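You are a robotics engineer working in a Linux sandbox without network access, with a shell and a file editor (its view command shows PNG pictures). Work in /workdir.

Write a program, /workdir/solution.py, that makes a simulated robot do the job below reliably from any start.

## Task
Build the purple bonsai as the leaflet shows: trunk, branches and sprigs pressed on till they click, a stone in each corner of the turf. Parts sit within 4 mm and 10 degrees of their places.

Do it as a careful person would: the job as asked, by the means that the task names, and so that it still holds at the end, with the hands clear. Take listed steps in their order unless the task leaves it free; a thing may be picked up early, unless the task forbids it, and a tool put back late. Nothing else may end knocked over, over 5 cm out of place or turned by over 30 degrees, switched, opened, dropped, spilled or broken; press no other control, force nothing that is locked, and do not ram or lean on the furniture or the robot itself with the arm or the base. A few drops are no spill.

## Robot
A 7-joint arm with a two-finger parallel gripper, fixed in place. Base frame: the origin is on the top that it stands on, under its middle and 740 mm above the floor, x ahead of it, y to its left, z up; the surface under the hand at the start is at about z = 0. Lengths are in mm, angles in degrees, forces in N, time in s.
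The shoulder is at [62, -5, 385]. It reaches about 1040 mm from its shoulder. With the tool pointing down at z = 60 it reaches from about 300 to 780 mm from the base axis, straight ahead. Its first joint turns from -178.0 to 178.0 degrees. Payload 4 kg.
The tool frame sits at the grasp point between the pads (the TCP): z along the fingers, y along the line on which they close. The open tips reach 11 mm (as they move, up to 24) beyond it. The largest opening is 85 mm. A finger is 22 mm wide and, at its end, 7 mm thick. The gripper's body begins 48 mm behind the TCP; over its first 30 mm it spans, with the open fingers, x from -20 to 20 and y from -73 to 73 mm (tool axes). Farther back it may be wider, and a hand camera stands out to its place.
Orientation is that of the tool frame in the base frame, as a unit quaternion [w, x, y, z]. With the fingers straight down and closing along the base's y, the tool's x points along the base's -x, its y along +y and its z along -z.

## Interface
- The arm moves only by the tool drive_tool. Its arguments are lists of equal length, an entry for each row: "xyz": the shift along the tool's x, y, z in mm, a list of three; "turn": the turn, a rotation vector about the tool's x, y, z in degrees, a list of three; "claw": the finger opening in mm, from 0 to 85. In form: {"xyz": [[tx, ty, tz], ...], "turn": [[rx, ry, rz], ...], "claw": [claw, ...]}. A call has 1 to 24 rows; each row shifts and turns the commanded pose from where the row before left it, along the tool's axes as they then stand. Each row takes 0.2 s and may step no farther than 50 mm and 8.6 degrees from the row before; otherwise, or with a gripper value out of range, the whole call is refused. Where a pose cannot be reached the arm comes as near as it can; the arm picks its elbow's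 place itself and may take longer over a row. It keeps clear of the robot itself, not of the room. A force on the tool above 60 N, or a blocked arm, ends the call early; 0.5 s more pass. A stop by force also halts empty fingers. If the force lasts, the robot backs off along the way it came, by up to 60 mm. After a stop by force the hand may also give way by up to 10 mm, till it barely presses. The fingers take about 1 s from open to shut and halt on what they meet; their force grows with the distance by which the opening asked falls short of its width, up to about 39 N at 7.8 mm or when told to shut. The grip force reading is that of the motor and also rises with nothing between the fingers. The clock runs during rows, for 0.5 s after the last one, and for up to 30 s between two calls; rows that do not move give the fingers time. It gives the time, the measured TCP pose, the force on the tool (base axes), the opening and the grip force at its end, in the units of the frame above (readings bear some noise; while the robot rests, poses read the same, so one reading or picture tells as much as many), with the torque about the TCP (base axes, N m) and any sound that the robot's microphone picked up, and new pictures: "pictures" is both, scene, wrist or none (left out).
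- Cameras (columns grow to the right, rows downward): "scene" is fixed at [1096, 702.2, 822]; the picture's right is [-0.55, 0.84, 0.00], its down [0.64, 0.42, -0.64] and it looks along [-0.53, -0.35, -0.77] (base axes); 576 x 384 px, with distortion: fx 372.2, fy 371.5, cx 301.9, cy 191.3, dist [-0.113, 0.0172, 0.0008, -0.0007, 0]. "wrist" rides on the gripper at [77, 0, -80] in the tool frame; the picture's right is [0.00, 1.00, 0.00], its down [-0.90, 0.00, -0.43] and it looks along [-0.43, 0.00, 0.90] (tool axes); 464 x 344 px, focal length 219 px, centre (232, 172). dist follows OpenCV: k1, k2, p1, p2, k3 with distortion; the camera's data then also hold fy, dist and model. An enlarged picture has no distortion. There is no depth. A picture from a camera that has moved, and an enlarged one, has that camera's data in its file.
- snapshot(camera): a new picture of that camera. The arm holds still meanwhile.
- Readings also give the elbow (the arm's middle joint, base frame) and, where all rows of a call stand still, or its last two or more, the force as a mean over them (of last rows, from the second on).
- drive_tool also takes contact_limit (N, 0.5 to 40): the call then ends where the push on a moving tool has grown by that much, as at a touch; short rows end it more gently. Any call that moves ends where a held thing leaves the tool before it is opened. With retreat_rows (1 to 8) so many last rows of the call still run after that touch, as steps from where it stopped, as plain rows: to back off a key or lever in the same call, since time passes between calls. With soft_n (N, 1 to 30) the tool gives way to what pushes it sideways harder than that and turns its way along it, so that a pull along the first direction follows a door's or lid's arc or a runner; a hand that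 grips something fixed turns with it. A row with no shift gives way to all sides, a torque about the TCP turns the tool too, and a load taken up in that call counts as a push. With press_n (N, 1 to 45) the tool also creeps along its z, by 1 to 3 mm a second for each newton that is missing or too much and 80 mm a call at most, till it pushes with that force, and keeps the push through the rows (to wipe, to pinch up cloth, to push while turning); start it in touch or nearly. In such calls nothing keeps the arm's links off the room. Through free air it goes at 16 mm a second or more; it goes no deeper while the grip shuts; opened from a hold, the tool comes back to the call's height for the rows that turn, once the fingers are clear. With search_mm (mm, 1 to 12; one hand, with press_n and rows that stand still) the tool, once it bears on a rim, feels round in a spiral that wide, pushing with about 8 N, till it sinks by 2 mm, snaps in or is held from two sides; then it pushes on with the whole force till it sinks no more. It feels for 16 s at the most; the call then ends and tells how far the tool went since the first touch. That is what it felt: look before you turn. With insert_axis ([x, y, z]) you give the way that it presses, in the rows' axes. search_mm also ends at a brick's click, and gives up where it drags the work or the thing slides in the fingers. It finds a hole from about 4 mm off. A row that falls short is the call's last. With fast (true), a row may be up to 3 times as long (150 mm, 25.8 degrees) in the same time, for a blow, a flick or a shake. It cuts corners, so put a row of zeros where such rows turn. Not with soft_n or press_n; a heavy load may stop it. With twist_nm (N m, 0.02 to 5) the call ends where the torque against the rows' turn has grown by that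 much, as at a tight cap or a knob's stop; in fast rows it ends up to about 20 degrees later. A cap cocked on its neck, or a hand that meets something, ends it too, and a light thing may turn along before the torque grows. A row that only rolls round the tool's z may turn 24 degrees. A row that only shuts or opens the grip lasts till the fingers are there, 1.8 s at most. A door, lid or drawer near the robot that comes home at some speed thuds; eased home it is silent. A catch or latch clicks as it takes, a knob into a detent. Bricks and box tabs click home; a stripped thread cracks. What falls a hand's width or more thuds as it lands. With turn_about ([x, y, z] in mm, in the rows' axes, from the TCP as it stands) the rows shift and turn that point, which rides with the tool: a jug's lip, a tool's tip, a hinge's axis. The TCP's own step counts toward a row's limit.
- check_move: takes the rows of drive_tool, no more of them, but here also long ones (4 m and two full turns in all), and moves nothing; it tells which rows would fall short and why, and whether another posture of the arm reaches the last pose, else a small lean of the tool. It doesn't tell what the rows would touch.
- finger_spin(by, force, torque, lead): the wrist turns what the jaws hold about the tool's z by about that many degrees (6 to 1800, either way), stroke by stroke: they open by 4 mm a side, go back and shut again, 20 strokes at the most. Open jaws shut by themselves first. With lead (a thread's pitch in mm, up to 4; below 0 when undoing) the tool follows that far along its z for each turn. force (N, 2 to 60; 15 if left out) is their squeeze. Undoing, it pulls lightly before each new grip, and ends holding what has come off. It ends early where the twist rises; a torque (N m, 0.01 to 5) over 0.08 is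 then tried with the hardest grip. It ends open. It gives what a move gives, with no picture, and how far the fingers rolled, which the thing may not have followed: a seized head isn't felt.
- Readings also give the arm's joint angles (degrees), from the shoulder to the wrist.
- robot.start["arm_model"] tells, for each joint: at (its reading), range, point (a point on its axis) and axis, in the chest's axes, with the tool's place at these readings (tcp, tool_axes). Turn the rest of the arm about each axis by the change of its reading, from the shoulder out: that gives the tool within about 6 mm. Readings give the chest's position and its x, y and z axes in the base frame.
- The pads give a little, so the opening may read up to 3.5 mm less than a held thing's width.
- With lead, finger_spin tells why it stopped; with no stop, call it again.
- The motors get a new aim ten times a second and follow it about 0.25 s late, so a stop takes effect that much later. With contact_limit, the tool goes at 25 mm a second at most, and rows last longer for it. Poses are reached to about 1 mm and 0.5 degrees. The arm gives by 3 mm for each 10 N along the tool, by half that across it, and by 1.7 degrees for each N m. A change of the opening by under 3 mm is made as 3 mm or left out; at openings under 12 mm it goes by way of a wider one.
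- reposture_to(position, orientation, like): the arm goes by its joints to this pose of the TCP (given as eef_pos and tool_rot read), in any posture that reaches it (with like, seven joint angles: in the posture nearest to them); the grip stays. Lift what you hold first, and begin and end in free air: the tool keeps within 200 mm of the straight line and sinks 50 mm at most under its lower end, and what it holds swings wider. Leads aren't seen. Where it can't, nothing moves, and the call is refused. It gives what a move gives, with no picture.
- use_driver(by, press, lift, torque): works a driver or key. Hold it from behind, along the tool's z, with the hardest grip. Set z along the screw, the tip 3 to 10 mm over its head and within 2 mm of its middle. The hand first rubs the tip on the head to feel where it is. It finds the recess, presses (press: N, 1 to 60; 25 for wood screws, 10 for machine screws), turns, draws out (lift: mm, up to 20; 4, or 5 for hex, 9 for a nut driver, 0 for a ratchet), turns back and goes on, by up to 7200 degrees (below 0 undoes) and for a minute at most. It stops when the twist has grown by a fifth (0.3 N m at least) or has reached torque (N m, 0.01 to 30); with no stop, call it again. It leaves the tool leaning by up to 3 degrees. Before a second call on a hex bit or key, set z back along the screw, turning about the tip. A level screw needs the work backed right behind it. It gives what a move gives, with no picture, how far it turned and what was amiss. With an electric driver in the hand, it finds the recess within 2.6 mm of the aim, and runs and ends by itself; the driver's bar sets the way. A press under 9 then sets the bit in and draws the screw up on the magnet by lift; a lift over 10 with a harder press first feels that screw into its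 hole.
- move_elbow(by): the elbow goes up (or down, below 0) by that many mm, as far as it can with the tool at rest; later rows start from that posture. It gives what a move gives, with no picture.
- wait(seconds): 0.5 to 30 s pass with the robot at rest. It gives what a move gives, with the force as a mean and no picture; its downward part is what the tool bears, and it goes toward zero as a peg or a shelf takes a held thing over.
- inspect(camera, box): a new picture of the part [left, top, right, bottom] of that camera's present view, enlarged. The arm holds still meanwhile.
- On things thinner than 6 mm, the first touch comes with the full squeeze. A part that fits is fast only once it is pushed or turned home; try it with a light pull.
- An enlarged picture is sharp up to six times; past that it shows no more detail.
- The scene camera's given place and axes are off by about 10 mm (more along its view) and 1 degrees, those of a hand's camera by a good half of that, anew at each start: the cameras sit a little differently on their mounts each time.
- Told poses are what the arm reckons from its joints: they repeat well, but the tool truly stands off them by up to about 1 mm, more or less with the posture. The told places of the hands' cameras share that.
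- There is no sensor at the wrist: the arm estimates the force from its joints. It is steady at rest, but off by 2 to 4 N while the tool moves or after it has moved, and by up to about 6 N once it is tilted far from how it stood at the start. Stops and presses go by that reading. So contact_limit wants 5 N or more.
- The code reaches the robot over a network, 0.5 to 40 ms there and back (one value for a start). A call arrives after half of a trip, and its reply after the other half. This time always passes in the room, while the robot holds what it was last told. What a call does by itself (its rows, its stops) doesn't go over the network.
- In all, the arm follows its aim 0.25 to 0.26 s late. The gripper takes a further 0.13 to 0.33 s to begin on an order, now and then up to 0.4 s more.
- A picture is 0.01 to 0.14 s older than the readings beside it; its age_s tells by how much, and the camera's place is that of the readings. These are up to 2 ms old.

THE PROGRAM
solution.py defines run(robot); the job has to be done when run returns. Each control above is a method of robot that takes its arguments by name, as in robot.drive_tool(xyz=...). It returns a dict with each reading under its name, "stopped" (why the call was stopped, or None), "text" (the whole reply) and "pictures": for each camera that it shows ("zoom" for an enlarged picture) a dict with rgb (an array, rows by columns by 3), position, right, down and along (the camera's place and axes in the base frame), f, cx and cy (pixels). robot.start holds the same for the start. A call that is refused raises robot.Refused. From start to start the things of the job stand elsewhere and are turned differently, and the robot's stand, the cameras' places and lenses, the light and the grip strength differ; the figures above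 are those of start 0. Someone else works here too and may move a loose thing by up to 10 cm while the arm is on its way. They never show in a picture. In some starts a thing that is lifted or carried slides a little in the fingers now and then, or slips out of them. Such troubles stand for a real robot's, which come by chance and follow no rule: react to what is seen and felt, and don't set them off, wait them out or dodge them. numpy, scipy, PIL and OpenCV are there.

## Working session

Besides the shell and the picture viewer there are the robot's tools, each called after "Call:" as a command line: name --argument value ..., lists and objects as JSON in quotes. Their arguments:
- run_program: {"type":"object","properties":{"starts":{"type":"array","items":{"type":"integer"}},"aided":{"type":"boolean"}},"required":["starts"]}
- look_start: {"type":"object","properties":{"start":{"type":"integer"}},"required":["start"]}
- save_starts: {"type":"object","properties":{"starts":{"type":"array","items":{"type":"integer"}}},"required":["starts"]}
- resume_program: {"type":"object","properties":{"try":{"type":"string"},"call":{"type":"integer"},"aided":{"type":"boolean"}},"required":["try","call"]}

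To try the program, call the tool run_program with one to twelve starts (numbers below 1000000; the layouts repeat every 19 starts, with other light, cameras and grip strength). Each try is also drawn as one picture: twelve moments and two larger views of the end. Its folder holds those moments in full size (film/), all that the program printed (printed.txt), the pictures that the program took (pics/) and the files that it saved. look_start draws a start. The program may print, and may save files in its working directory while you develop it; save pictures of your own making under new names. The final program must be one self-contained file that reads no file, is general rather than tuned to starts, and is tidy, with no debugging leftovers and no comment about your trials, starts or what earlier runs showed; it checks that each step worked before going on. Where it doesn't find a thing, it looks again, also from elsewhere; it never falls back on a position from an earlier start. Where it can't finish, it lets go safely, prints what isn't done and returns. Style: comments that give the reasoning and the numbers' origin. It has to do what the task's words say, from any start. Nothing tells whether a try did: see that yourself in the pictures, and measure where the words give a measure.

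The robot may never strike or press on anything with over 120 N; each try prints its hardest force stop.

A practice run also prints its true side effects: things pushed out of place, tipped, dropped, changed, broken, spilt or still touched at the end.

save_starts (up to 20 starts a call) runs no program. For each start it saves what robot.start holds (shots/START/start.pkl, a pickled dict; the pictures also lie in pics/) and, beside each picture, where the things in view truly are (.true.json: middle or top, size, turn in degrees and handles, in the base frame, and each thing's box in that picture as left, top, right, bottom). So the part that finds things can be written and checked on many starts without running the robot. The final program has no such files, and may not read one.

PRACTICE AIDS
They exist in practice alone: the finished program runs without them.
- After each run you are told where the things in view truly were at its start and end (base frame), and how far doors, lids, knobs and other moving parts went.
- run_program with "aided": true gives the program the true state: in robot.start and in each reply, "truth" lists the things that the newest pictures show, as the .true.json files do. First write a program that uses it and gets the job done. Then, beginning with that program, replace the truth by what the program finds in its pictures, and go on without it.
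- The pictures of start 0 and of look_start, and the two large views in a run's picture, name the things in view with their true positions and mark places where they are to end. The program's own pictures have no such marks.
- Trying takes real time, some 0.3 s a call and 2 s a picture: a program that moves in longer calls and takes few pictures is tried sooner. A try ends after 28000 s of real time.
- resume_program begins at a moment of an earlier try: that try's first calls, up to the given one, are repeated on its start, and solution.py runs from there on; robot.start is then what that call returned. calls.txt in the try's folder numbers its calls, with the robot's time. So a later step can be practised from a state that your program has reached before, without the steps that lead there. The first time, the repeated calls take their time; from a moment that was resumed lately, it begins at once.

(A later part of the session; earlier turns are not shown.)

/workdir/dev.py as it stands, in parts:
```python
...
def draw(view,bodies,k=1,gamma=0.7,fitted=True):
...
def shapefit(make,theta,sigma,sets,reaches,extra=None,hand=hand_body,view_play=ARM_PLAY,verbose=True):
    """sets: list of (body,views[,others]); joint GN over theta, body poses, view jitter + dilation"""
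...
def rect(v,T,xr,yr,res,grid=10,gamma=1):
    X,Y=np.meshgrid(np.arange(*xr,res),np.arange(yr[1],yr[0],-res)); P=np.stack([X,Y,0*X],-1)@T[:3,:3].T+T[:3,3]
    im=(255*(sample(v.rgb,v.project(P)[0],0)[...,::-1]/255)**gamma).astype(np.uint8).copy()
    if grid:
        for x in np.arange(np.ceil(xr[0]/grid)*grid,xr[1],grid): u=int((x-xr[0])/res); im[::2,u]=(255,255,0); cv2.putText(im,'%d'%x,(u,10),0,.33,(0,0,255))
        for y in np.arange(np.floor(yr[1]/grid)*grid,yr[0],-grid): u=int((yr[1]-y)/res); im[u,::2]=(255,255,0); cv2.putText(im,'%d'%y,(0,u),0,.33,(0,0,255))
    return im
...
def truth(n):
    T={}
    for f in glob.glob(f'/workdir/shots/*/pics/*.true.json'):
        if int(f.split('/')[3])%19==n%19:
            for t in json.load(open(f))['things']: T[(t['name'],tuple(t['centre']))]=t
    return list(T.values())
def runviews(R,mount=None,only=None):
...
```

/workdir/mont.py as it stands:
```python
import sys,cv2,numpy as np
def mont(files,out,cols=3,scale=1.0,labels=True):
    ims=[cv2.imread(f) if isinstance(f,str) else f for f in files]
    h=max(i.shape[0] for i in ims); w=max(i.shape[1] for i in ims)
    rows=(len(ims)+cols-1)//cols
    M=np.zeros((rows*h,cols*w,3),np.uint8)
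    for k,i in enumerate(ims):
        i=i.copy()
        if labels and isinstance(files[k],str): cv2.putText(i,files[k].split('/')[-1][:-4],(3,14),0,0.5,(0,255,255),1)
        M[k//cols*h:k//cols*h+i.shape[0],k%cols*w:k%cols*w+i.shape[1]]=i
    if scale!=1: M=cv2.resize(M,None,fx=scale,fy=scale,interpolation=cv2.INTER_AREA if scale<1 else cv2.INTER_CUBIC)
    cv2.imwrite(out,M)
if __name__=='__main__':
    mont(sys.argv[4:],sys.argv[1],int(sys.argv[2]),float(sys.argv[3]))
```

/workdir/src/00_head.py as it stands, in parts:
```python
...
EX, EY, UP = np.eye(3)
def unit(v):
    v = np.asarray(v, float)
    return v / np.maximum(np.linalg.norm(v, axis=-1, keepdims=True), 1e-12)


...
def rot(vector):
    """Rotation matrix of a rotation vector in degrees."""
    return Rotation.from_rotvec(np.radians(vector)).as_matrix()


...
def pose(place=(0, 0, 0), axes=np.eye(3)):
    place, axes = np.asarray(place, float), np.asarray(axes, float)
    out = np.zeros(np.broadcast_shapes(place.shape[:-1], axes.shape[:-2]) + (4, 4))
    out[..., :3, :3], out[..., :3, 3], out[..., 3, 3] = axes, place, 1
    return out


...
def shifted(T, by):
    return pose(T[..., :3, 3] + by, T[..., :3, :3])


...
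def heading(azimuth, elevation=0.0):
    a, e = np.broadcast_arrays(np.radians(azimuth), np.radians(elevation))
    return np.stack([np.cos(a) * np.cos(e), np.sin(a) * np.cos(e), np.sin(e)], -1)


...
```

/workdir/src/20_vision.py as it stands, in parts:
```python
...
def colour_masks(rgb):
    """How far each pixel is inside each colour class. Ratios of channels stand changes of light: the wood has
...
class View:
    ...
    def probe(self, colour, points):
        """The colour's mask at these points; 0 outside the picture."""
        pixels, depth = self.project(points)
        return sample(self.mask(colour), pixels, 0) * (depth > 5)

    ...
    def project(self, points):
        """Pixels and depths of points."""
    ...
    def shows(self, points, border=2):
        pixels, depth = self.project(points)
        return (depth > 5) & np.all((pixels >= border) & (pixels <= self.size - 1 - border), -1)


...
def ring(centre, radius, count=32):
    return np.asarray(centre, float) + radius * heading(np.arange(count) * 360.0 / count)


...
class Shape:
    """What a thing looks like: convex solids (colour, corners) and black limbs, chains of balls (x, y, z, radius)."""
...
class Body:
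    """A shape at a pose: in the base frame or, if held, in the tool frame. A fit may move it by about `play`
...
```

```bash
cd /workdir; grep -v "^ *[0-9]* wait\|picture" runs/009_start9/log.txt | cut -c1-190 | head -50; ls runs/009_start9 runs/009_start9/pics | head -20
```

```text
   1 drive_tool {} -> t2 [388.8, 340.1, 420.0] F[-0.3, -0.3, -0.3] w85.1 joints allow a turn about the tool's z of: [360.0, -50.0]
   2 reposture_to {} -> t3 [390.8, 298.9, 328.0] F[0.0, -0.5, 0.0] w85.1 
   2    dq [-1. -0. -2.  0.  1. -0. -1.]
   5 reposture_to {} -> t8 [441.0, 304.2, 285.7] F[0.3, -0.6, 0.4] w85.1 
   5    dq [-1.  0. -2. -0.  1.  0. -1.]
   7 reposture_to {} -> t12 [492.6, 299.0, 239.4] F[-0.1, 0.1, -1.3] w85.1 
   7    dq [-0.  0. -0. -0.  0.  0. -0.]
  11 reposture_to {} -> t19 [469.1, 213.7, 203.0] F[0.2, -0.2, -1.5] w85.1 
  11    dq [ 1.  0.  1. -0. -1.  0.  1.]
  13 reposture_to {} -> t22 [420.0, 166.0, 221.8] F[0.1, -1.9, -1.6] w85.1 
  13    dq [ 1. -0.  1.  0. -1.  0.  1.]
  14 reposture_to {} -> t24 [386.6, 133.0, 245.7] F[1.8, -1.2, -1.8] w85.1 
  14    dq [ 0.  0.  0. -0.  0.  0.  0.]
  18 reposture_to {} -> t31 [383.5, 195.1, 207.4] F[-0.2, -1.1, -0.9] w85.1 
  18    dq [-0.  0. -1.  0.  0. -0. -0.]
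  21 reposture_to {} -> t36 [418.9, 319.5, 206.5] F[0.9, -1.2, 0.3] w85.1 
  21    dq [-1.  0. -2.  0.  1.  0. -1.]
  24 reposture_to {} -> t41 [273.5, 277.8, 225.3] F[0.1, -1.1, 1.5] w85.1 
  24    dq [-0. -0. -0.  0.  0. -0. -0.]
  25 reposture_to {} -> t45 [235.5, 290.4, 291.7] F[0.2, -1.5, 3.5] w85.1 
  25    dq [-0. -0. -1.  0.  0.  0. -0.]
  26 planter [426.1 260.1  -0.4] -98.20145899772716 match 0.7620459599703484 [-11.1  11.1] mount [ 73.6   1.1 -77.8]
  28 reposture_to {} -> t49 [175.2, 344.9, 301.1] F[0.4, -1.8, -1.8] w85.1 
  28    dq [-2.  0. -4. -0.  2. -0. -2.]
  32 reposture_to {} -> t54 [380.5, 213.3, 254.8] F[0.9, -0.8, -2.2] w85.1 
  32    dq [-0. -0. -1.  0.  0. -0. -0.]
  36 reposture_to {} -> t60 [347.5, 149.7, 261.3] F[1.5, -1.2, -2.3] w85.1 
  36    dq [-0. -0. -1.  0.  0. -0. -0.]
  38 reposture_to {} -> t65 [295.9, 100.1, 263.2] F[1.4, -1.0, -2.3] w85.1 
  38    dq [ 1.  0.  1. -0. -0.  0.  1.]
  40 reposture_to {} -> t70 [229.3, 70.5, 263.7] F[2.5, -2.3, -1.5] w85.1 
  40    dq [-1. -0. -1. -0.  0. -0. -1.]
  44 reposture_to {} -> t75 [677.1, 89.7, 276.6] F[2.5, -0.9, -0.3] w85.1 
  44    dq [ 0.  0.  0.  0. -0.  0.  1.]
  44 reposture_to {} -> t76 [792.9, 111.7, 272.3] F[1.1, -1.5, 1.2] w85.1 
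  44    dq [-1.  0. -1. -0.  2.  0. -2.]
  47 reposture_to {} -> t81 [772.9, 200.7, 271.2] F[1.0, -1.1, 1.4] w85.1 
  47    dq [-1. -0. -1.  0.  1. -0. -1.]
  49 reposture_to {} -> t85 [742.9, 288.5, 271.3] F[2.3, -1.1, 0.9] w85.1 
  49    dq [-1. -0. -2.  0.  2.  0. -2.]
  52 reposture_to {} -> t90 [817.0, 308.6, 299.6] F[0.5, -0.7, 0.7] w85.1 
  52    dq [ 0. -0.  1.  0. -1. -1.  0.]
runs/009_start9:
bench.pkl
calls.txt
film
film.png
log.txt
pics
printed.txt
solution.py
views.pkl

runs/009_start9/pics:
000_scene.json
000_scene.png
000_wrist.json
000_wrist.png
004_zoom.json
004_zoom.png
009_zoom.json
009_zoom.png
```

Call:
run_program --starts '[0,3,6,10,12,16,18]' --aided true

```text
start 0: the program ran to its end; ended at 102 s after 71 calls; force stops 0; side effects: none; picture: runs/010_start0/film.png
truly, at the start (base frame, mm): tree planter middle [520.0, 240.0, 41.0], turned 180.0 degrees; marble stone middle [475.0, 112.0, 10.0], turned 51.0 degrees; marble stone middle [510.0, 390.0, 10.0], turned -35.0 degrees; marble stone middle [563.0, 132.0, 10.0], turned 49.0 degrees; marble stone middle [377.0, 359.0, 10.0], turned -33.0 degrees; wrapped trunk middle [884.0, 372.0, 45.0], turned -109.0 degrees; long branch middle [885.0, 226.0, 50.0], turned -174.0 degrees; short branch middle [598.0, 395.0, 26.0], turned -100.0 degrees; forked branch middle [732.0, 135.0, 23.0], turned 127.0 degrees; round sprig middle [43.0, 350.0, 21.0], turned 30.0 degrees; round sprig middle [343.0, 189.0, 21.0], turned 171.0 degrees; round sprig middle [76.0, 444.0, 21.0], turned -176.0 degrees; round sprig middle [358.0, 291.0, 21.0], turned -80.0 degrees; round sprig middle [220.0, 317.0, 44.0], turned 180.0 degrees; round sprig middle [379.0, 436.0, 21.0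], turned -139.0 degrees; round sprig middle [263.0, 455.0, 21.0], turned 144.0 degrees
truly, at the end (base frame, mm): tree planter middle [520.0, 240.0, 41.0], turned 180.0 degrees; marble stone middle [510.0, 390.0, 10.0], turned -35.0 degrees; marble stone middle [563.0, 132.0, 10.0], turned 49.0 degrees; marble stone middle [377.0, 359.0, 10.0], turned -33.0 degrees; wrapped trunk middle [884.0, 372.0, 45.0], turned -109.0 degrees; long branch middle [885.0, 226.0, 50.0], turned -174.0 degrees; short branch middle [598.0, 395.0, 26.0], turned -100.0 degrees; forked branch middle [732.0, 135.0, 23.0], turned 127.0 degrees; round sprig middle [43.0, 350.0, 21.0], turned 30.0 degrees; round sprig middle [76.0, 444.0, 21.0], turned -176.0 degrees; round sprig middle [358.0, 291.0, 21.0], turned -80.0 degrees; round sprig middle [220.0, 317.0, 44.0], turned 180.0 degrees; round sprig middle [379.0, 436.0, 21.0], turned -139.0 degrees; round sprig middle [263.0, 455.0, 21.0], turned 144.0 degrees; round sprig middle [263.0, 209.0, 35.0], turned -34.0 degrees; branch board middle [867.0, 218.0, 14.0], turned -174.0 degrees
ok 49

start 3: the program ran to its end; ended at 83 s after 68 calls; force stops 0; side effects: none; picture: runs/010_start3/film.png
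truly, at the start (base frame, mm): tree planter middle [577.0, -220.0, 41.0], turned -136.0 degrees; marble stone middle [711.0, -97.0, 10.0], turned -149.0 degrees; marble stone middle [551.0, 100.0, 10.0], turned -6.0 degrees; marble stone middle [452.0, -315.0, 10.0], turned -19.0 degrees; marble stone middle [598.0, 7.0, 10.0], turned 60.0 degrees; wrapped trunk middle [775.0, -617.0, 35.0], turned 126.0 degrees; long branch middle [775.0, -424.0, 50.0], turned 143.0 degrees; short branch middle [837.0, -295.0, 33.0], turned -117.0 degrees; forked branch middle [690.0, -310.0, 23.0], turned -43.0 degrees; round sprig middle [648.0, -55.0, 21.0], turned 153.0 degrees; round sprig middle [509.0, -55.0, 21.0], turned -149.0 degrees; round sprig middle [361.0, -124.0, 21.0], turned 123.0 degrees; round sprig middle [426.0, 79.0, 35.0], turned -157.0 degrees; round sprig middle [494.0, 49.0, 35.0], turned -96.0 degrees; round sprig middle [304.0, 219.0, 21.0], turned 7.0 degrees; round sprig middle [439.0, -145.0, 21.0], turned -25.0 degrees
truly, at the end (base frame, mm): tree planter middle [577.0, -220.0, 41.0], turned -136.0 degrees; marble stone middle [711.0, -97.0, 10.0], turned -149.0 degrees; marble stone middle [551.0, 100.0, 10.0], turned -6.0 degrees; marble stone middle [452.0, -315.0, 10.0], turned -19.0 degrees; marble stone middle [598.0, 7.0, 10.0], turned 60.0 degrees; wrapped trunk middle [775.0, -617.0, 35.0], turned 126.0 degrees; long branch middle [775.0, -424.0, 50.0], turned 143.0 degrees; short branch middle [837.0, -295.0, 33.0], turned -117.0 degrees; forked branch middle [690.0, -310.0, 23.0], turned -43.0 degrees; round sprig middle [648.0, -55.0, 21.0], turned 153.0 degrees; round sprig middle [509.0, -55.0, 21.0], turned -149.0 degrees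; round sprig middle [361.0, -124.0, 21.0], turned 123.0 degrees; round sprig middle [426.0, 79.0, 35.0], turned -157.0 degrees; round sprig middle [494.0, 49.0, 35.0], turned -96.0 degrees; round sprig middle [304.0, 219.0, 21.0], turned 7.0 degrees; round sprig middle [439.0, -145.0, 21.0], turned -25.0 degrees
ok 43

start 6: the program ran to its end; ended at 92 s after 70 calls; force stops 0; side effects: none; picture: runs/010_start6/film.png
truly, at the start (base frame, mm): tree planter middle [537.0, -198.0, 41.0], turned 135.0 degrees; marble stone middle [496.0, -11.0, 10.0], turned 170.0 degrees; marble stone middle [641.0, -94.0, 10.0], turned 35.0 degrees; marble stone middle [407.0, -282.0, 10.0], turned 3.0 degrees; marble stone middle [588.0, -54.0, 10.0], turned 151.0 degrees; wrapped trunk middle [813.0, -563.0, 43.0], turned -160.0 degrees; long branch middle [815.0, -431.0, 50.0], turned 125.0 degrees; short branch middle [905.0, -298.0, 33.0], turned 167.0 degrees; forked branch middle [607.0, -412.0, 25.0], turned 12.0 degrees; round sprig middle [401.0, -97.0, 21.0], turned 109.0 degrees; round sprig middle [544.0, 57.0, 21.0], turned -31.0 degrees; round sprig middle [426.0, 243.0, 21.0], turned 59.0 degrees; round sprig middle [443.0, 47.0, 35.0], turned -13.0 degrees; round sprig middle [363.0, 260.0, 21.0], turned 161.0 degrees; round sprig middle [226.0, -81.0, 21.0], turned 80.0 degrees; round sprig middle [322.0, 6.0, 36.0], turned -40.0 degrees
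truly, at the end (base frame, mm): tree planter middle [537.0, -198.0, 41.0], turned 135.0 degrees; marble stone middle [496.0, -11.0, 10.0], turned 170.0 degrees; marble stone middle [641.0, -94.0, 10.0], turned 35.0 degrees; marble stone middle [407.0, -282.0, 10.0], turned 3.0 degrees; marble stone middle [588.0, -54.0, 10.0], turned 151.0 degrees; wrapped trunk middle [813.0, -563.0, 43.0], turned -160.0 degrees; long branch middle [815.0, -431.0, 50.0], turned 125.0 degrees; short branch middle [905.0, -298.0, 33.0], turned 167.0 degrees; forked branch middle [607.0, -412.0, 25.0], turned 12.0 degrees; round sprig middle [401.0, -97.0, 21.0], turned 109.0 degrees; round sprig middle [544.0, 57.0, 21.0], turned -31.0 degrees; round sprig middle [426.0, 243.0, 21.0], turned 59.0 degrees; round sprig middle [443.0, 47.0, 35.0], turned -13.0 degrees; round sprig middle [363.0, 260.0, 21.0], turned 161.0 degrees; round sprig middle [226.0, -81.0, 21.0], turned 80.0 degrees; round sprig middle [322.0, 6.0, 36.0], turned -40.0 degrees
ok 47

start 10: the program ran to its end; ended at 89 s after 69 calls; force stops 0; side effects: none; picture: runs/010_start10/film.png
truly, at the start (base frame, mm): tree planter middle [520.0, 140.0, 41.0], turned 180.0 degrees; marble stone middle [603.0, -2.0, 10.0], turned -165.0 degrees; marble stone middle [485.0, -7.0, 10.0], turned -69.0 degrees; marble stone middle [534.0, 348.0, 10.0], turned 99.0 degrees; marble stone middle [556.0, 291.0, 10.0], turned -142.0 degrees; wrapped trunk middle [929.0, 325.0, 45.0], turned 122.0 degrees; long branch middle [769.0, 81.0, 32.0], turned -58.0 degrees; short branch middle [764.0, 344.0, 32.0], turned 73.0 degrees; forked branch middle [639.0, 305.0, 20.0], turned 84.0 degrees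; round sprig middle [418.0, 355.0, 21.0], turned -20.0 degrees; round sprig middle [355.0, 181.0, 21.0], turned -45.0 degrees; round sprig middle [139.0, 363.0, 21.0], turned -19.0 degrees; round sprig middle [468.0, 263.0, 21.0], turned -55.0 degrees; round sprig middle [302.0, 358.0, 21.0], turned -72.0 degrees; round sprig middle [63.0, 229.0, 30.0], turned -92.0 degrees; round sprig middle [258.0, -17.0, 21.0], turned -85.0 degrees
truly, at the end (base frame, mm): tree planter middle [520.0, 140.0, 41.0], turned 180.0 degrees; marble stone middle [603.0, -2.0, 10.0], turned -165.0 degrees; marble stone middle [485.0, -7.0, 10.0], turned -69.0 degrees; marble stone middle [534.0, 348.0, 10.0], turned 99.0 degrees; marble stone middle [556.0, 291.0, 10.0], turned -142.0 degrees; wrapped trunk middle [929.0, 325.0, 45.0], turned 122.0 degrees; long branch middle [769.0, 81.0, 32.0], turned -58.0 degrees; short branch middle [764.0, 344.0, 32.0], turned 73.0 degrees; forked branch middle [639.0, 305.0, 20.0], turned 84.0 degrees; round sprig middle [418.0, 355.0, 21.0], turned -20.0 degrees; round sprig middle [355.0, 181.0, 21.0], turned -45.0 degrees; round sprig middle [139.0, 363.0, 21.0], turned -19.0 degrees; round sprig middle [468.0, 263.0, 21.0], turned -55.0 degrees; round sprig middle [302.0, 358.0, 21.0], turned -72.0 degrees; round sprig middle [63.0, 229.0, 30.0], turned -92.0 degrees; round sprig middle [258.0, -17.0, 21.0], turned -85.0 degrees
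ok 44

start 12: the program ran to its end; ended at 84 s after 68 calls; force stops 0; side effects: none; picture: runs/010_start12/film.png
truly, at the start (base frame, mm): tree planter middle [520.0, 240.0, 41.0], turned 180.0 degrees; marble stone middle [689.0, 337.0, 10.0], turned 62.0 degrees; marble stone middle [553.0, 89.0, 10.0], turned 77.0 degrees; marble stone middle [681.0, 257.0, 10.0], turned 145.0 degrees; marble stone middle [448.0, 367.0, 10.0], turned 157.0 degrees; wrapped trunk middle [1027.0, 174.0, 34.0], turned 2.0 degrees; long branch middle [887.0, 295.0, 50.0], turned 169.0 degrees; short branch middle [911.0, 443.0, 25.0], turned 29.0 degrees; forked branch middle [779.0, 98.0, 19.0], turned 168.0 degrees; round sprig middle [600.0, 358.0, 21.0], turned -117.0 degrees; round sprig middle [50.0, 331.0, 21.0], turned -59.0 degrees; round sprig middle [362.0, 408.0, 21.0], turned -51.0 degrees; round sprig middle [519.0, 471.0, 21.0], turned -61.0 degrees; round sprig middle [58.0, 414.0, 21.0], turned -105.0 degrees; round sprig middle [246.0, 312.0, 35.0], turned 110.0 degrees; round sprig middle [102.0, 483.0, 21.0], turned 114.0 degrees
truly, at the end (base frame, mm): tree planter middle [520.0, 240.0, 41.0], turned 180.0 degrees; marble stone middle [689.0, 337.0, 10.0], turned 62.0 degrees; marble stone middle [553.0, 89.0, 10.0], turned 77.0 degrees; marble stone middle [681.0, 257.0, 10.0], turned 145.0 degrees; marble stone middle [448.0, 367.0, 10.0], turned 157.0 degrees; wrapped trunk middle [1027.0, 174.0, 34.0], turned 2.0 degrees; long branch middle [887.0, 295.0, 50.0], turned 169.0 degrees; short branch middle [911.0, 443.0, 25.0], turned 29.0 degrees; forked branch middle [779.0, 98.0, 19.0], turned 168.0 degrees;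 round sprig middle [600.0, 358.0, 21.0], turned -117.0 degrees; round sprig middle [50.0, 331.0, 21.0], turned -59.0 degrees; round sprig middle [362.0, 408.0, 21.0], turned -51.0 degrees; round sprig middle [519.0, 471.0, 21.0], turned -61.0 degrees; round sprig middle [58.0, 414.0, 21.0], turned -105.0 degrees; round sprig middle [246.0, 312.0, 35.0], turned 110.0 degrees; round sprig middle [102.0, 483.0, 21.0], turned 114.0 degrees
ok 43

start 16: the program ran to its end; ended at 94 s after 70 calls; force stops 0; side effects: none; picture: runs/010_start16/film.png
truly, at the start (base frame, mm): tree planter middle [520.0, 240.0, 41.0], turned 180.0 degrees; marble stone middle [659.0, 96.0, 10.0], turned -9.0 degrees; marble stone middle [348.0, 108.0, 10.0], turned 42.0 degrees; marble stone middle [613.0, 341.0, 10.0], turned 5.0 degrees; marble stone middle [437.0, 69.0, 10.0], turned -150.0 degrees; wrapped trunk middle [839.0, 132.0, 40.0], turned -73.0 degrees; long branch middle [853.0, 307.0, 50.0], turned 174.0 degrees; short branch middle [943.0, 410.0, 33.0], turned 174.0 degrees; forked branch middle [718.0, 179.0, 36.0], turned 83.0 degrees; round sprig middle [623.0, 403.0, 21.0], turned -89.0 degrees; round sprig middle [252.0, 468.0, 21.0], turned -82.0 degrees; round sprig middle [210.0, 208.0, 35.0], turned -177.0 degrees; round sprig middle [512.0, 426.0, 21.0], turned 171.0 degrees; round sprig middle [104.0, 413.0, 35.0], turned 116.0 degrees; round sprig middle [202.0, 325.0, 35.0], turned 124.0 degrees; round sprig middle [160.0, 151.0, 35.0], turned -34.0 degrees
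truly, at the end (base frame, mm): tree planter middle [520.0, 240.0, 41.0], turned 180.0 degrees; marble stone middle [659.0, 96.0, 10.0], turned -9.0 degrees; marble stone middle [348.0, 108.0, 10.0], turned 42.0 degrees; marble stone middle [613.0, 341.0, 10.0], turned 5.0 degrees; marble stone middle [437.0, 69.0, 10.0], turned -150.0 degrees; wrapped trunk middle [839.0, 132.0, 40.0], turned -73.0 degrees; long branch middle [853.0, 307.0, 50.0], turned 174.0 degrees; short branch middle [943.0, 410.0, 33.0], turned 174.0 degrees; forked branch middle [718.0, 179.0, 36.0], turned 83.0 degrees; round sprig middle [623.0, 403.0, 21.0], turned -89.0 degrees; round sprig middle [252.0, 468.0, 21.0], turned -82.0 degrees; round sprig middle [210.0, 208.0, 35.0], turned -177.0 degrees; round sprig middle [512.0, 426.0, 21.0], turned 171.0 degrees; round sprig middle [104.0, 413.0, 35.0], turned 116.0 degrees; round sprig middle [202.0, 325.0, 35.0], turned 124.0 degrees; round sprig middle [160.0, 151.0, 35.0], turned -34.0 degrees
ok 48

start 18: the program ran to its end; ended at 86 s after 70 calls; force stops 0; side effects: none; picture: runs/010_start18/film.png
truly, at the start (base frame, mm): tree planter middle [272.0, 494.0, 41.0], turned -58.0 degrees; marble stone middle [19.0, 604.0, 10.0], turned 49.0 degrees; marble stone middle [177.0, 703.0, 10.0], turned 27.0 degrees; marble stone middle [191.0, 376.0, 10.0], turned 29.0 degrees; marble stone middle [102.0, 579.0, 10.0], turned -42.0 degrees; wrapped trunk middle [649.0, 669.0, 34.0], turned -25.0 degrees; long branch middle [460.0, 749.0, 50.0], turned -145.0 degrees; short branch middle [389.0, 874.0, 32.0], turned 86.0 degrees; forked branch middle [423.0, 612.0, 29.0], turned -46.0 degrees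; round sprig middle [14.0, 310.0, 35.0], turned 111.0 degrees; round sprig middle [-87.0, 489.0, 21.0], turned -142.0 degrees; round sprig middle [-15.0, 372.0, 35.0], turned -99.0 degrees; round sprig middle [141.0, 318.0, 35.0], turned -98.0 degrees; round sprig middle [61.0, 447.0, 21.0], turned 16.0 degrees; round sprig middle [-119.0, 212.0, 21.0], turned -82.0 degrees; round sprig middle [211.0, 286.0, 21.0], turned 19.0 degrees
truly, at the end (base frame, mm): tree planter middle [272.0, 494.0, 41.0], turned -58.0 degrees; marble stone middle [19.0, 604.0, 10.0], turned 49.0 degrees; marble stone middle [177.0, 703.0, 10.0], turned 27.0 degrees; marble stone middle [191.0, 376.0, 10.0], turned 29.0 degrees; marble stone middle [102.0, 579.0, 10.0], turned -42.0 degrees; wrapped trunk middle [649.0, 669.0, 34.0], turned -25.0 degrees; long branch middle [460.0, 749.0, 50.0], turned -145.0 degrees; short branch middle [389.0, 874.0, 32.0], turned 86.0 degrees; forked branch middle [423.0, 612.0, 29.0], turned -46.0 degrees; round sprig middle [14.0, 310.0, 35.0], turned 111.0 degrees; round sprig middle [-87.0, 489.0, 21.0], turned -142.0 degrees; round sprig middle [-15.0, 372.0, 35.0], turned -99.0 degrees; round sprig middle [141.0, 318.0, 35.0], turned -98.0 degrees; round sprig middle [61.0, 447.0, 21.0], turned 16.0 degrees; round sprig middle [-119.0, 212.0, 21.0], turned -82.0 degrees; round sprig middle [211.0, 286.0, 21.0], turned 19.0 degrees
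ok 45
```

```bash
cd /workdir && cat >> dev.py <<'E'
SURV={0:'010_start0',3:'010_start3',6:'010_start6',9:'009_start9',10:'010_start10',12:'010_start12',16:'010_start16',18:'010_start18'}
def survey(n,R=None):
    R='/workdir/runs/'+(R or SURV[n]); B=pickle.load(open(R+'/bench.pkl','rb'))
    return B,runviews(R,B['mount'])
E
cat > tmp/t3.py <<'E'
import sys; sys.path.insert(0,'/workdir')
from dev import *
ims=[]
for n in (0,3,10):
    B,V=survey(n)
    T=shifted(B['table'],14*UP)
    v=[v for v in V if v.tag=='near'][2]; ims.append(rect(v,T,(100,600),(-20,480),1.05,0))
    v=[v for v in V if v.tag=='far'][2]; ims.append(rect(v,T,(-620,-120),(-20,480),1.05,0))
mont(ims[::2]+ims[1::2],'tmp/m.png',3,1)
E
python3 tmp/t3.py
```

```text
(no output)
```

View /workdir/tmp/m.png

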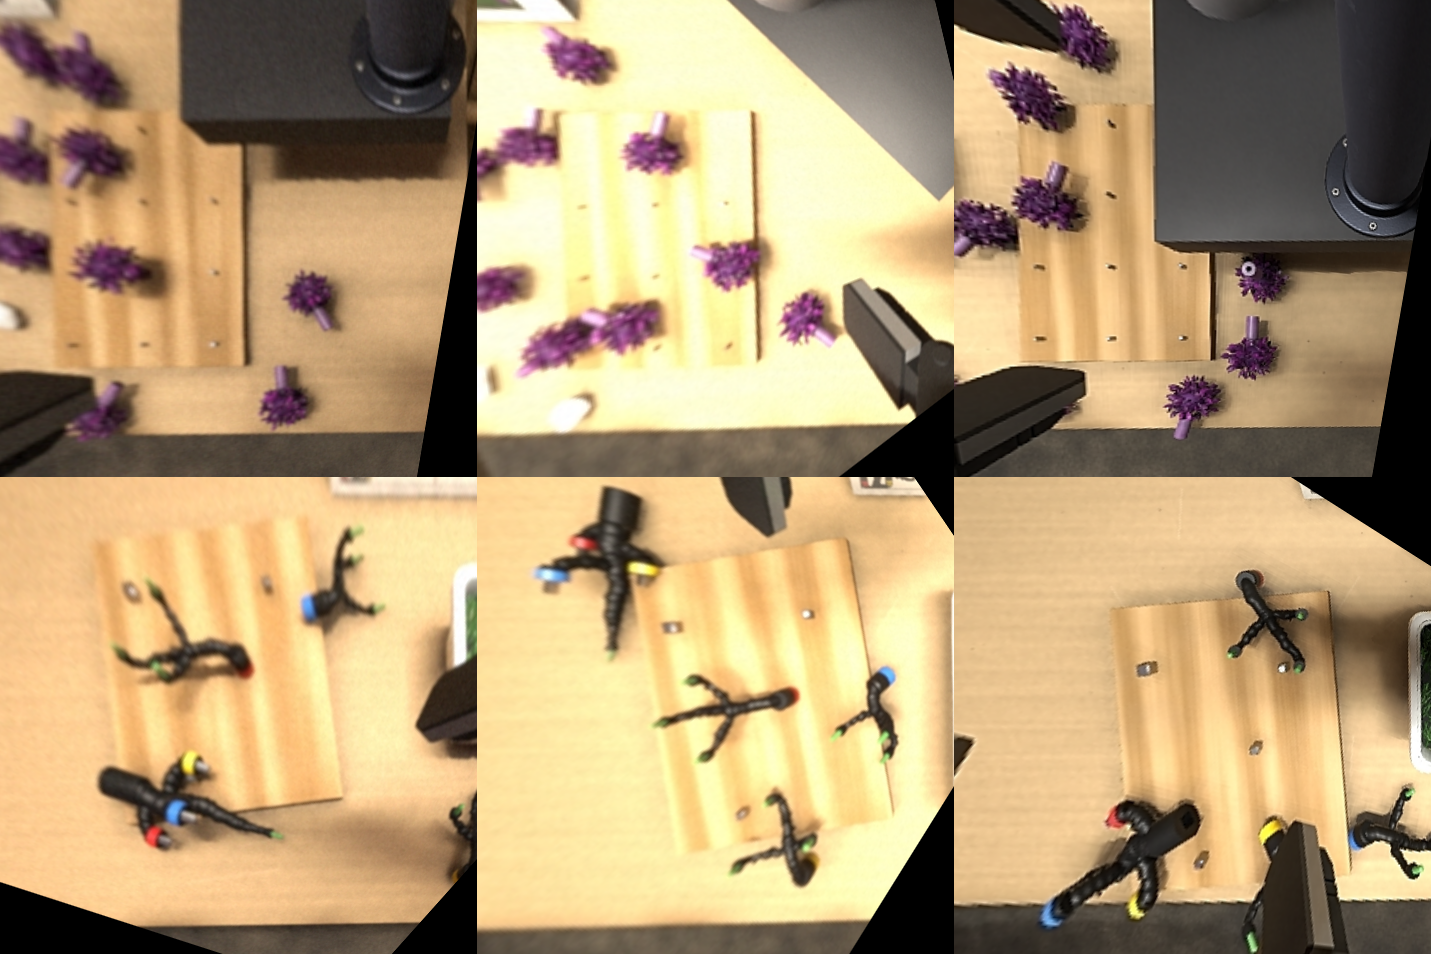

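```bash
cd /workdir && cat > tmp/t4.py <<'E'
import sys; sys.path.insert(0,'/workdir')
from dev import *
ims=[]
for n in (0,3,10,18):
    B,V=survey(n)
    for v in [[v for v in V if v.tag=='nearz'][4],[v for v in V if v.tag=='near'][1],[v for v in V if v.tag=='farz'][4]]:
        im=v.rgb[...,::-1].astype(np.uint8); M=colour_masks(v.rgb); c=np.full_like(im,128)
        r,g,b=cv2.split(cv2.GaussianBlur(v.rgb,(0,0),.6)+5)
        M['purple']=(np.minimum(r,b)/g-1.6)
        for k,col in dict(wood=(100,160,200),black=(0,0,0),white=(255,255,255),lilac=(255,150,255),purple=(140,0,140),green=(0,200,0),red=(0,0,255),yellow=(0,255,255),blue=(255,0,0)).items(): c[M[k]>0]=col
        ims+=[im,c]
mont(ims,'tmp/m.png',6,0.55)
E
python3 tmp/t4.py
```

```text
(no output)
```

View /workdir/tmp/m.png

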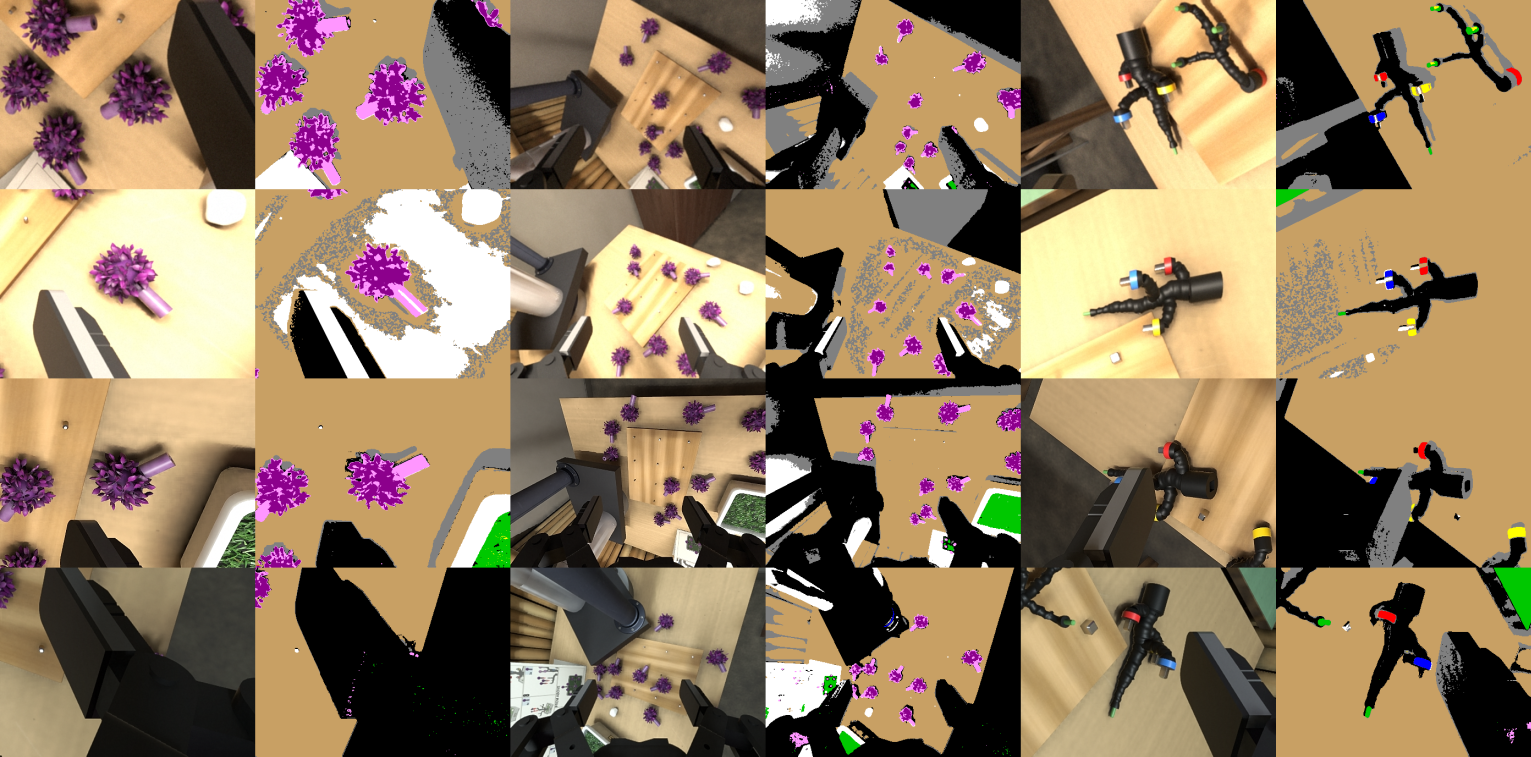

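```bash
cd /workdir && cat > tmp/t5.py <<'E'
import sys; sys.path.insert(0,'/workdir')
from dev import *
ims=[]; sets=[]
for n in (0,6,9,10,12,16,18):
    B,V=survey(n)
    for t in truth(n):
        if 'stone' not in t['name']: continue
        T=pose(t['centre'],rot(t['yaw']*UP)); c=T[:3,3]
        vs=[v for v in V if v.tool is not None and v.shows(c,30) and v.probe('white',c+ring([0,0,0],8,8)).min()>0.9]
        vs.sort(key=lambda v:v.project(c)[1]/v.focal[0])
        top=[v for v in vs if unit(v.pose[:3,3]-c)[2]>0.9 and v.project(c)[1]/v.focal[0]<1.1]
        if top: ims.append(rect(top[0],T,(-25,25),(-20,20),0.25,0,1.5))
mont(ims[:14],'tmp/m.png',7,1)
E
python3 tmp/t5.py
```

```text
(no output)
```

View /workdir/tmp/m.png

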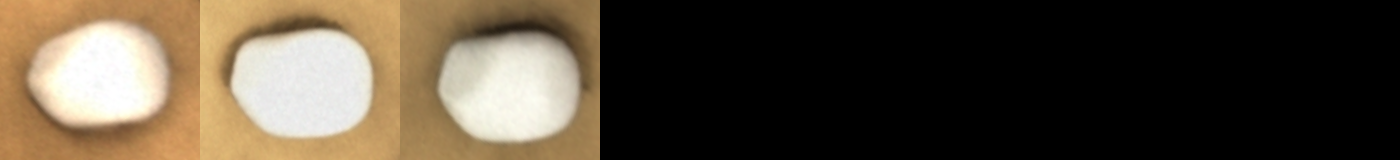

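```bash
cd /workdir && cat > tmp/t6.py <<'E'
import sys; sys.path.insert(0,'/workdir')
from dev import *
sets=[]
Z=[0.5,5,11,16.5,20]; N=12
def make(th):
    R=th.reshape(len(Z),N)
    return Shape([("white",np.vstack([heading(np.arange(N)*360/N)*r[:,None]*[1.3,1,0]+[0,0,z] for r,z in zip(R,Z)]))])
th0=np.outer([.55,.92,1,.8,.45],np.full(N,13.7)).ravel()
for n in (0,6,9,10,12,16,18):
    B,V=survey(n)
    for t in truth(n):
        if 'stone' not in t['name']: continue
        T=pose(t['centre']-10*UP,rot(t['yaw']*UP)); c=T[:3,3]+10*UP
        vs=[v for v in V if v.tool is not None and v.shows(c,30) and v.probe('white',c+ring([0,0,0],7,8)).min()>0.9 and v.project(c)[1]/v.focal[0]<1.7 and v.probe('wood',c+30*(ring([0,0,0],1,12)@v.pose[:3,:3].T)).mean()>0.6]
        import copy
        if len(vs)>=3: sets.append((Body(make(th0),T,[.5,.5,.2,.01,.01,.1]),[copy.copy(v) for v in vs]))
print(len(sets),sum(len(s[1]) for s in sets))
def extra(th):
    R=(th/th0).reshape(len(Z),N)
    return np.r_[((np.roll(R,1,1)+np.roll(R,-1,1)-2*R)/0.25).ravel(),(np.diff(R,axis=0)/0.08).ravel()]
th,sd=shapefit(make,th0,3.0,sets,(3,3,2,2,1.5,1,1),extra)
print(th.reshape(len(Z),N).round(1)); P=make(th).solids[0][1]; print(P.min(0),P.max(0))
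pickle.dump(th,open('tmp/stone.pkl','wb'))
ims=[]
for b,vs in sets[:14]:
    v=min(vs,key=lambda v:v.project(b.pose[:3,3])[1]/v.focal[0]); im=draw(v,[b],3,1.3); u=(v.project(b.pose[:3,3]+10*UP)[0]*3).astype(int)
    ims.append(np.pad(im,((100,100),(100,100),(0,0)))[u[1]:u[1]+200,u[0]:u[0]+200])
mont(ims,'tmp/m.png',7,1)
E
python3 tmp/t6.py
```

```text
8 29
median err mm 0.3311830345704975 783 dil 0.004793560264198193 jit [0.04 0.04 0.02 0.01 0.01 0.  ]
[[ 7.4  7.4  7.6  7.2  7.3  7.6  7.3  7.3  7.6  7.8  8.   7.8]
 [12.2 12.4 13.  11.7 12.1 13.1 12.1 12.2 12.7 12.9 13.4 13.2]
 [13.8 14.6 14.8 13.3 13.2 13.1 13.5 13.3 14.  13.9 14.6 14.7]
 [11.2 11.6 11.8 11.2 10.7 10.4 10.7 11.3 11.8 11.7 12.2 11.8]
 [ 6.4  6.5  6.6  6.3  6.   5.9  6.   6.3  6.6  6.7  6.8  6.6]]
[-17.55 -13.88   0.5 ] [17.91 13.33 20.  ]
```

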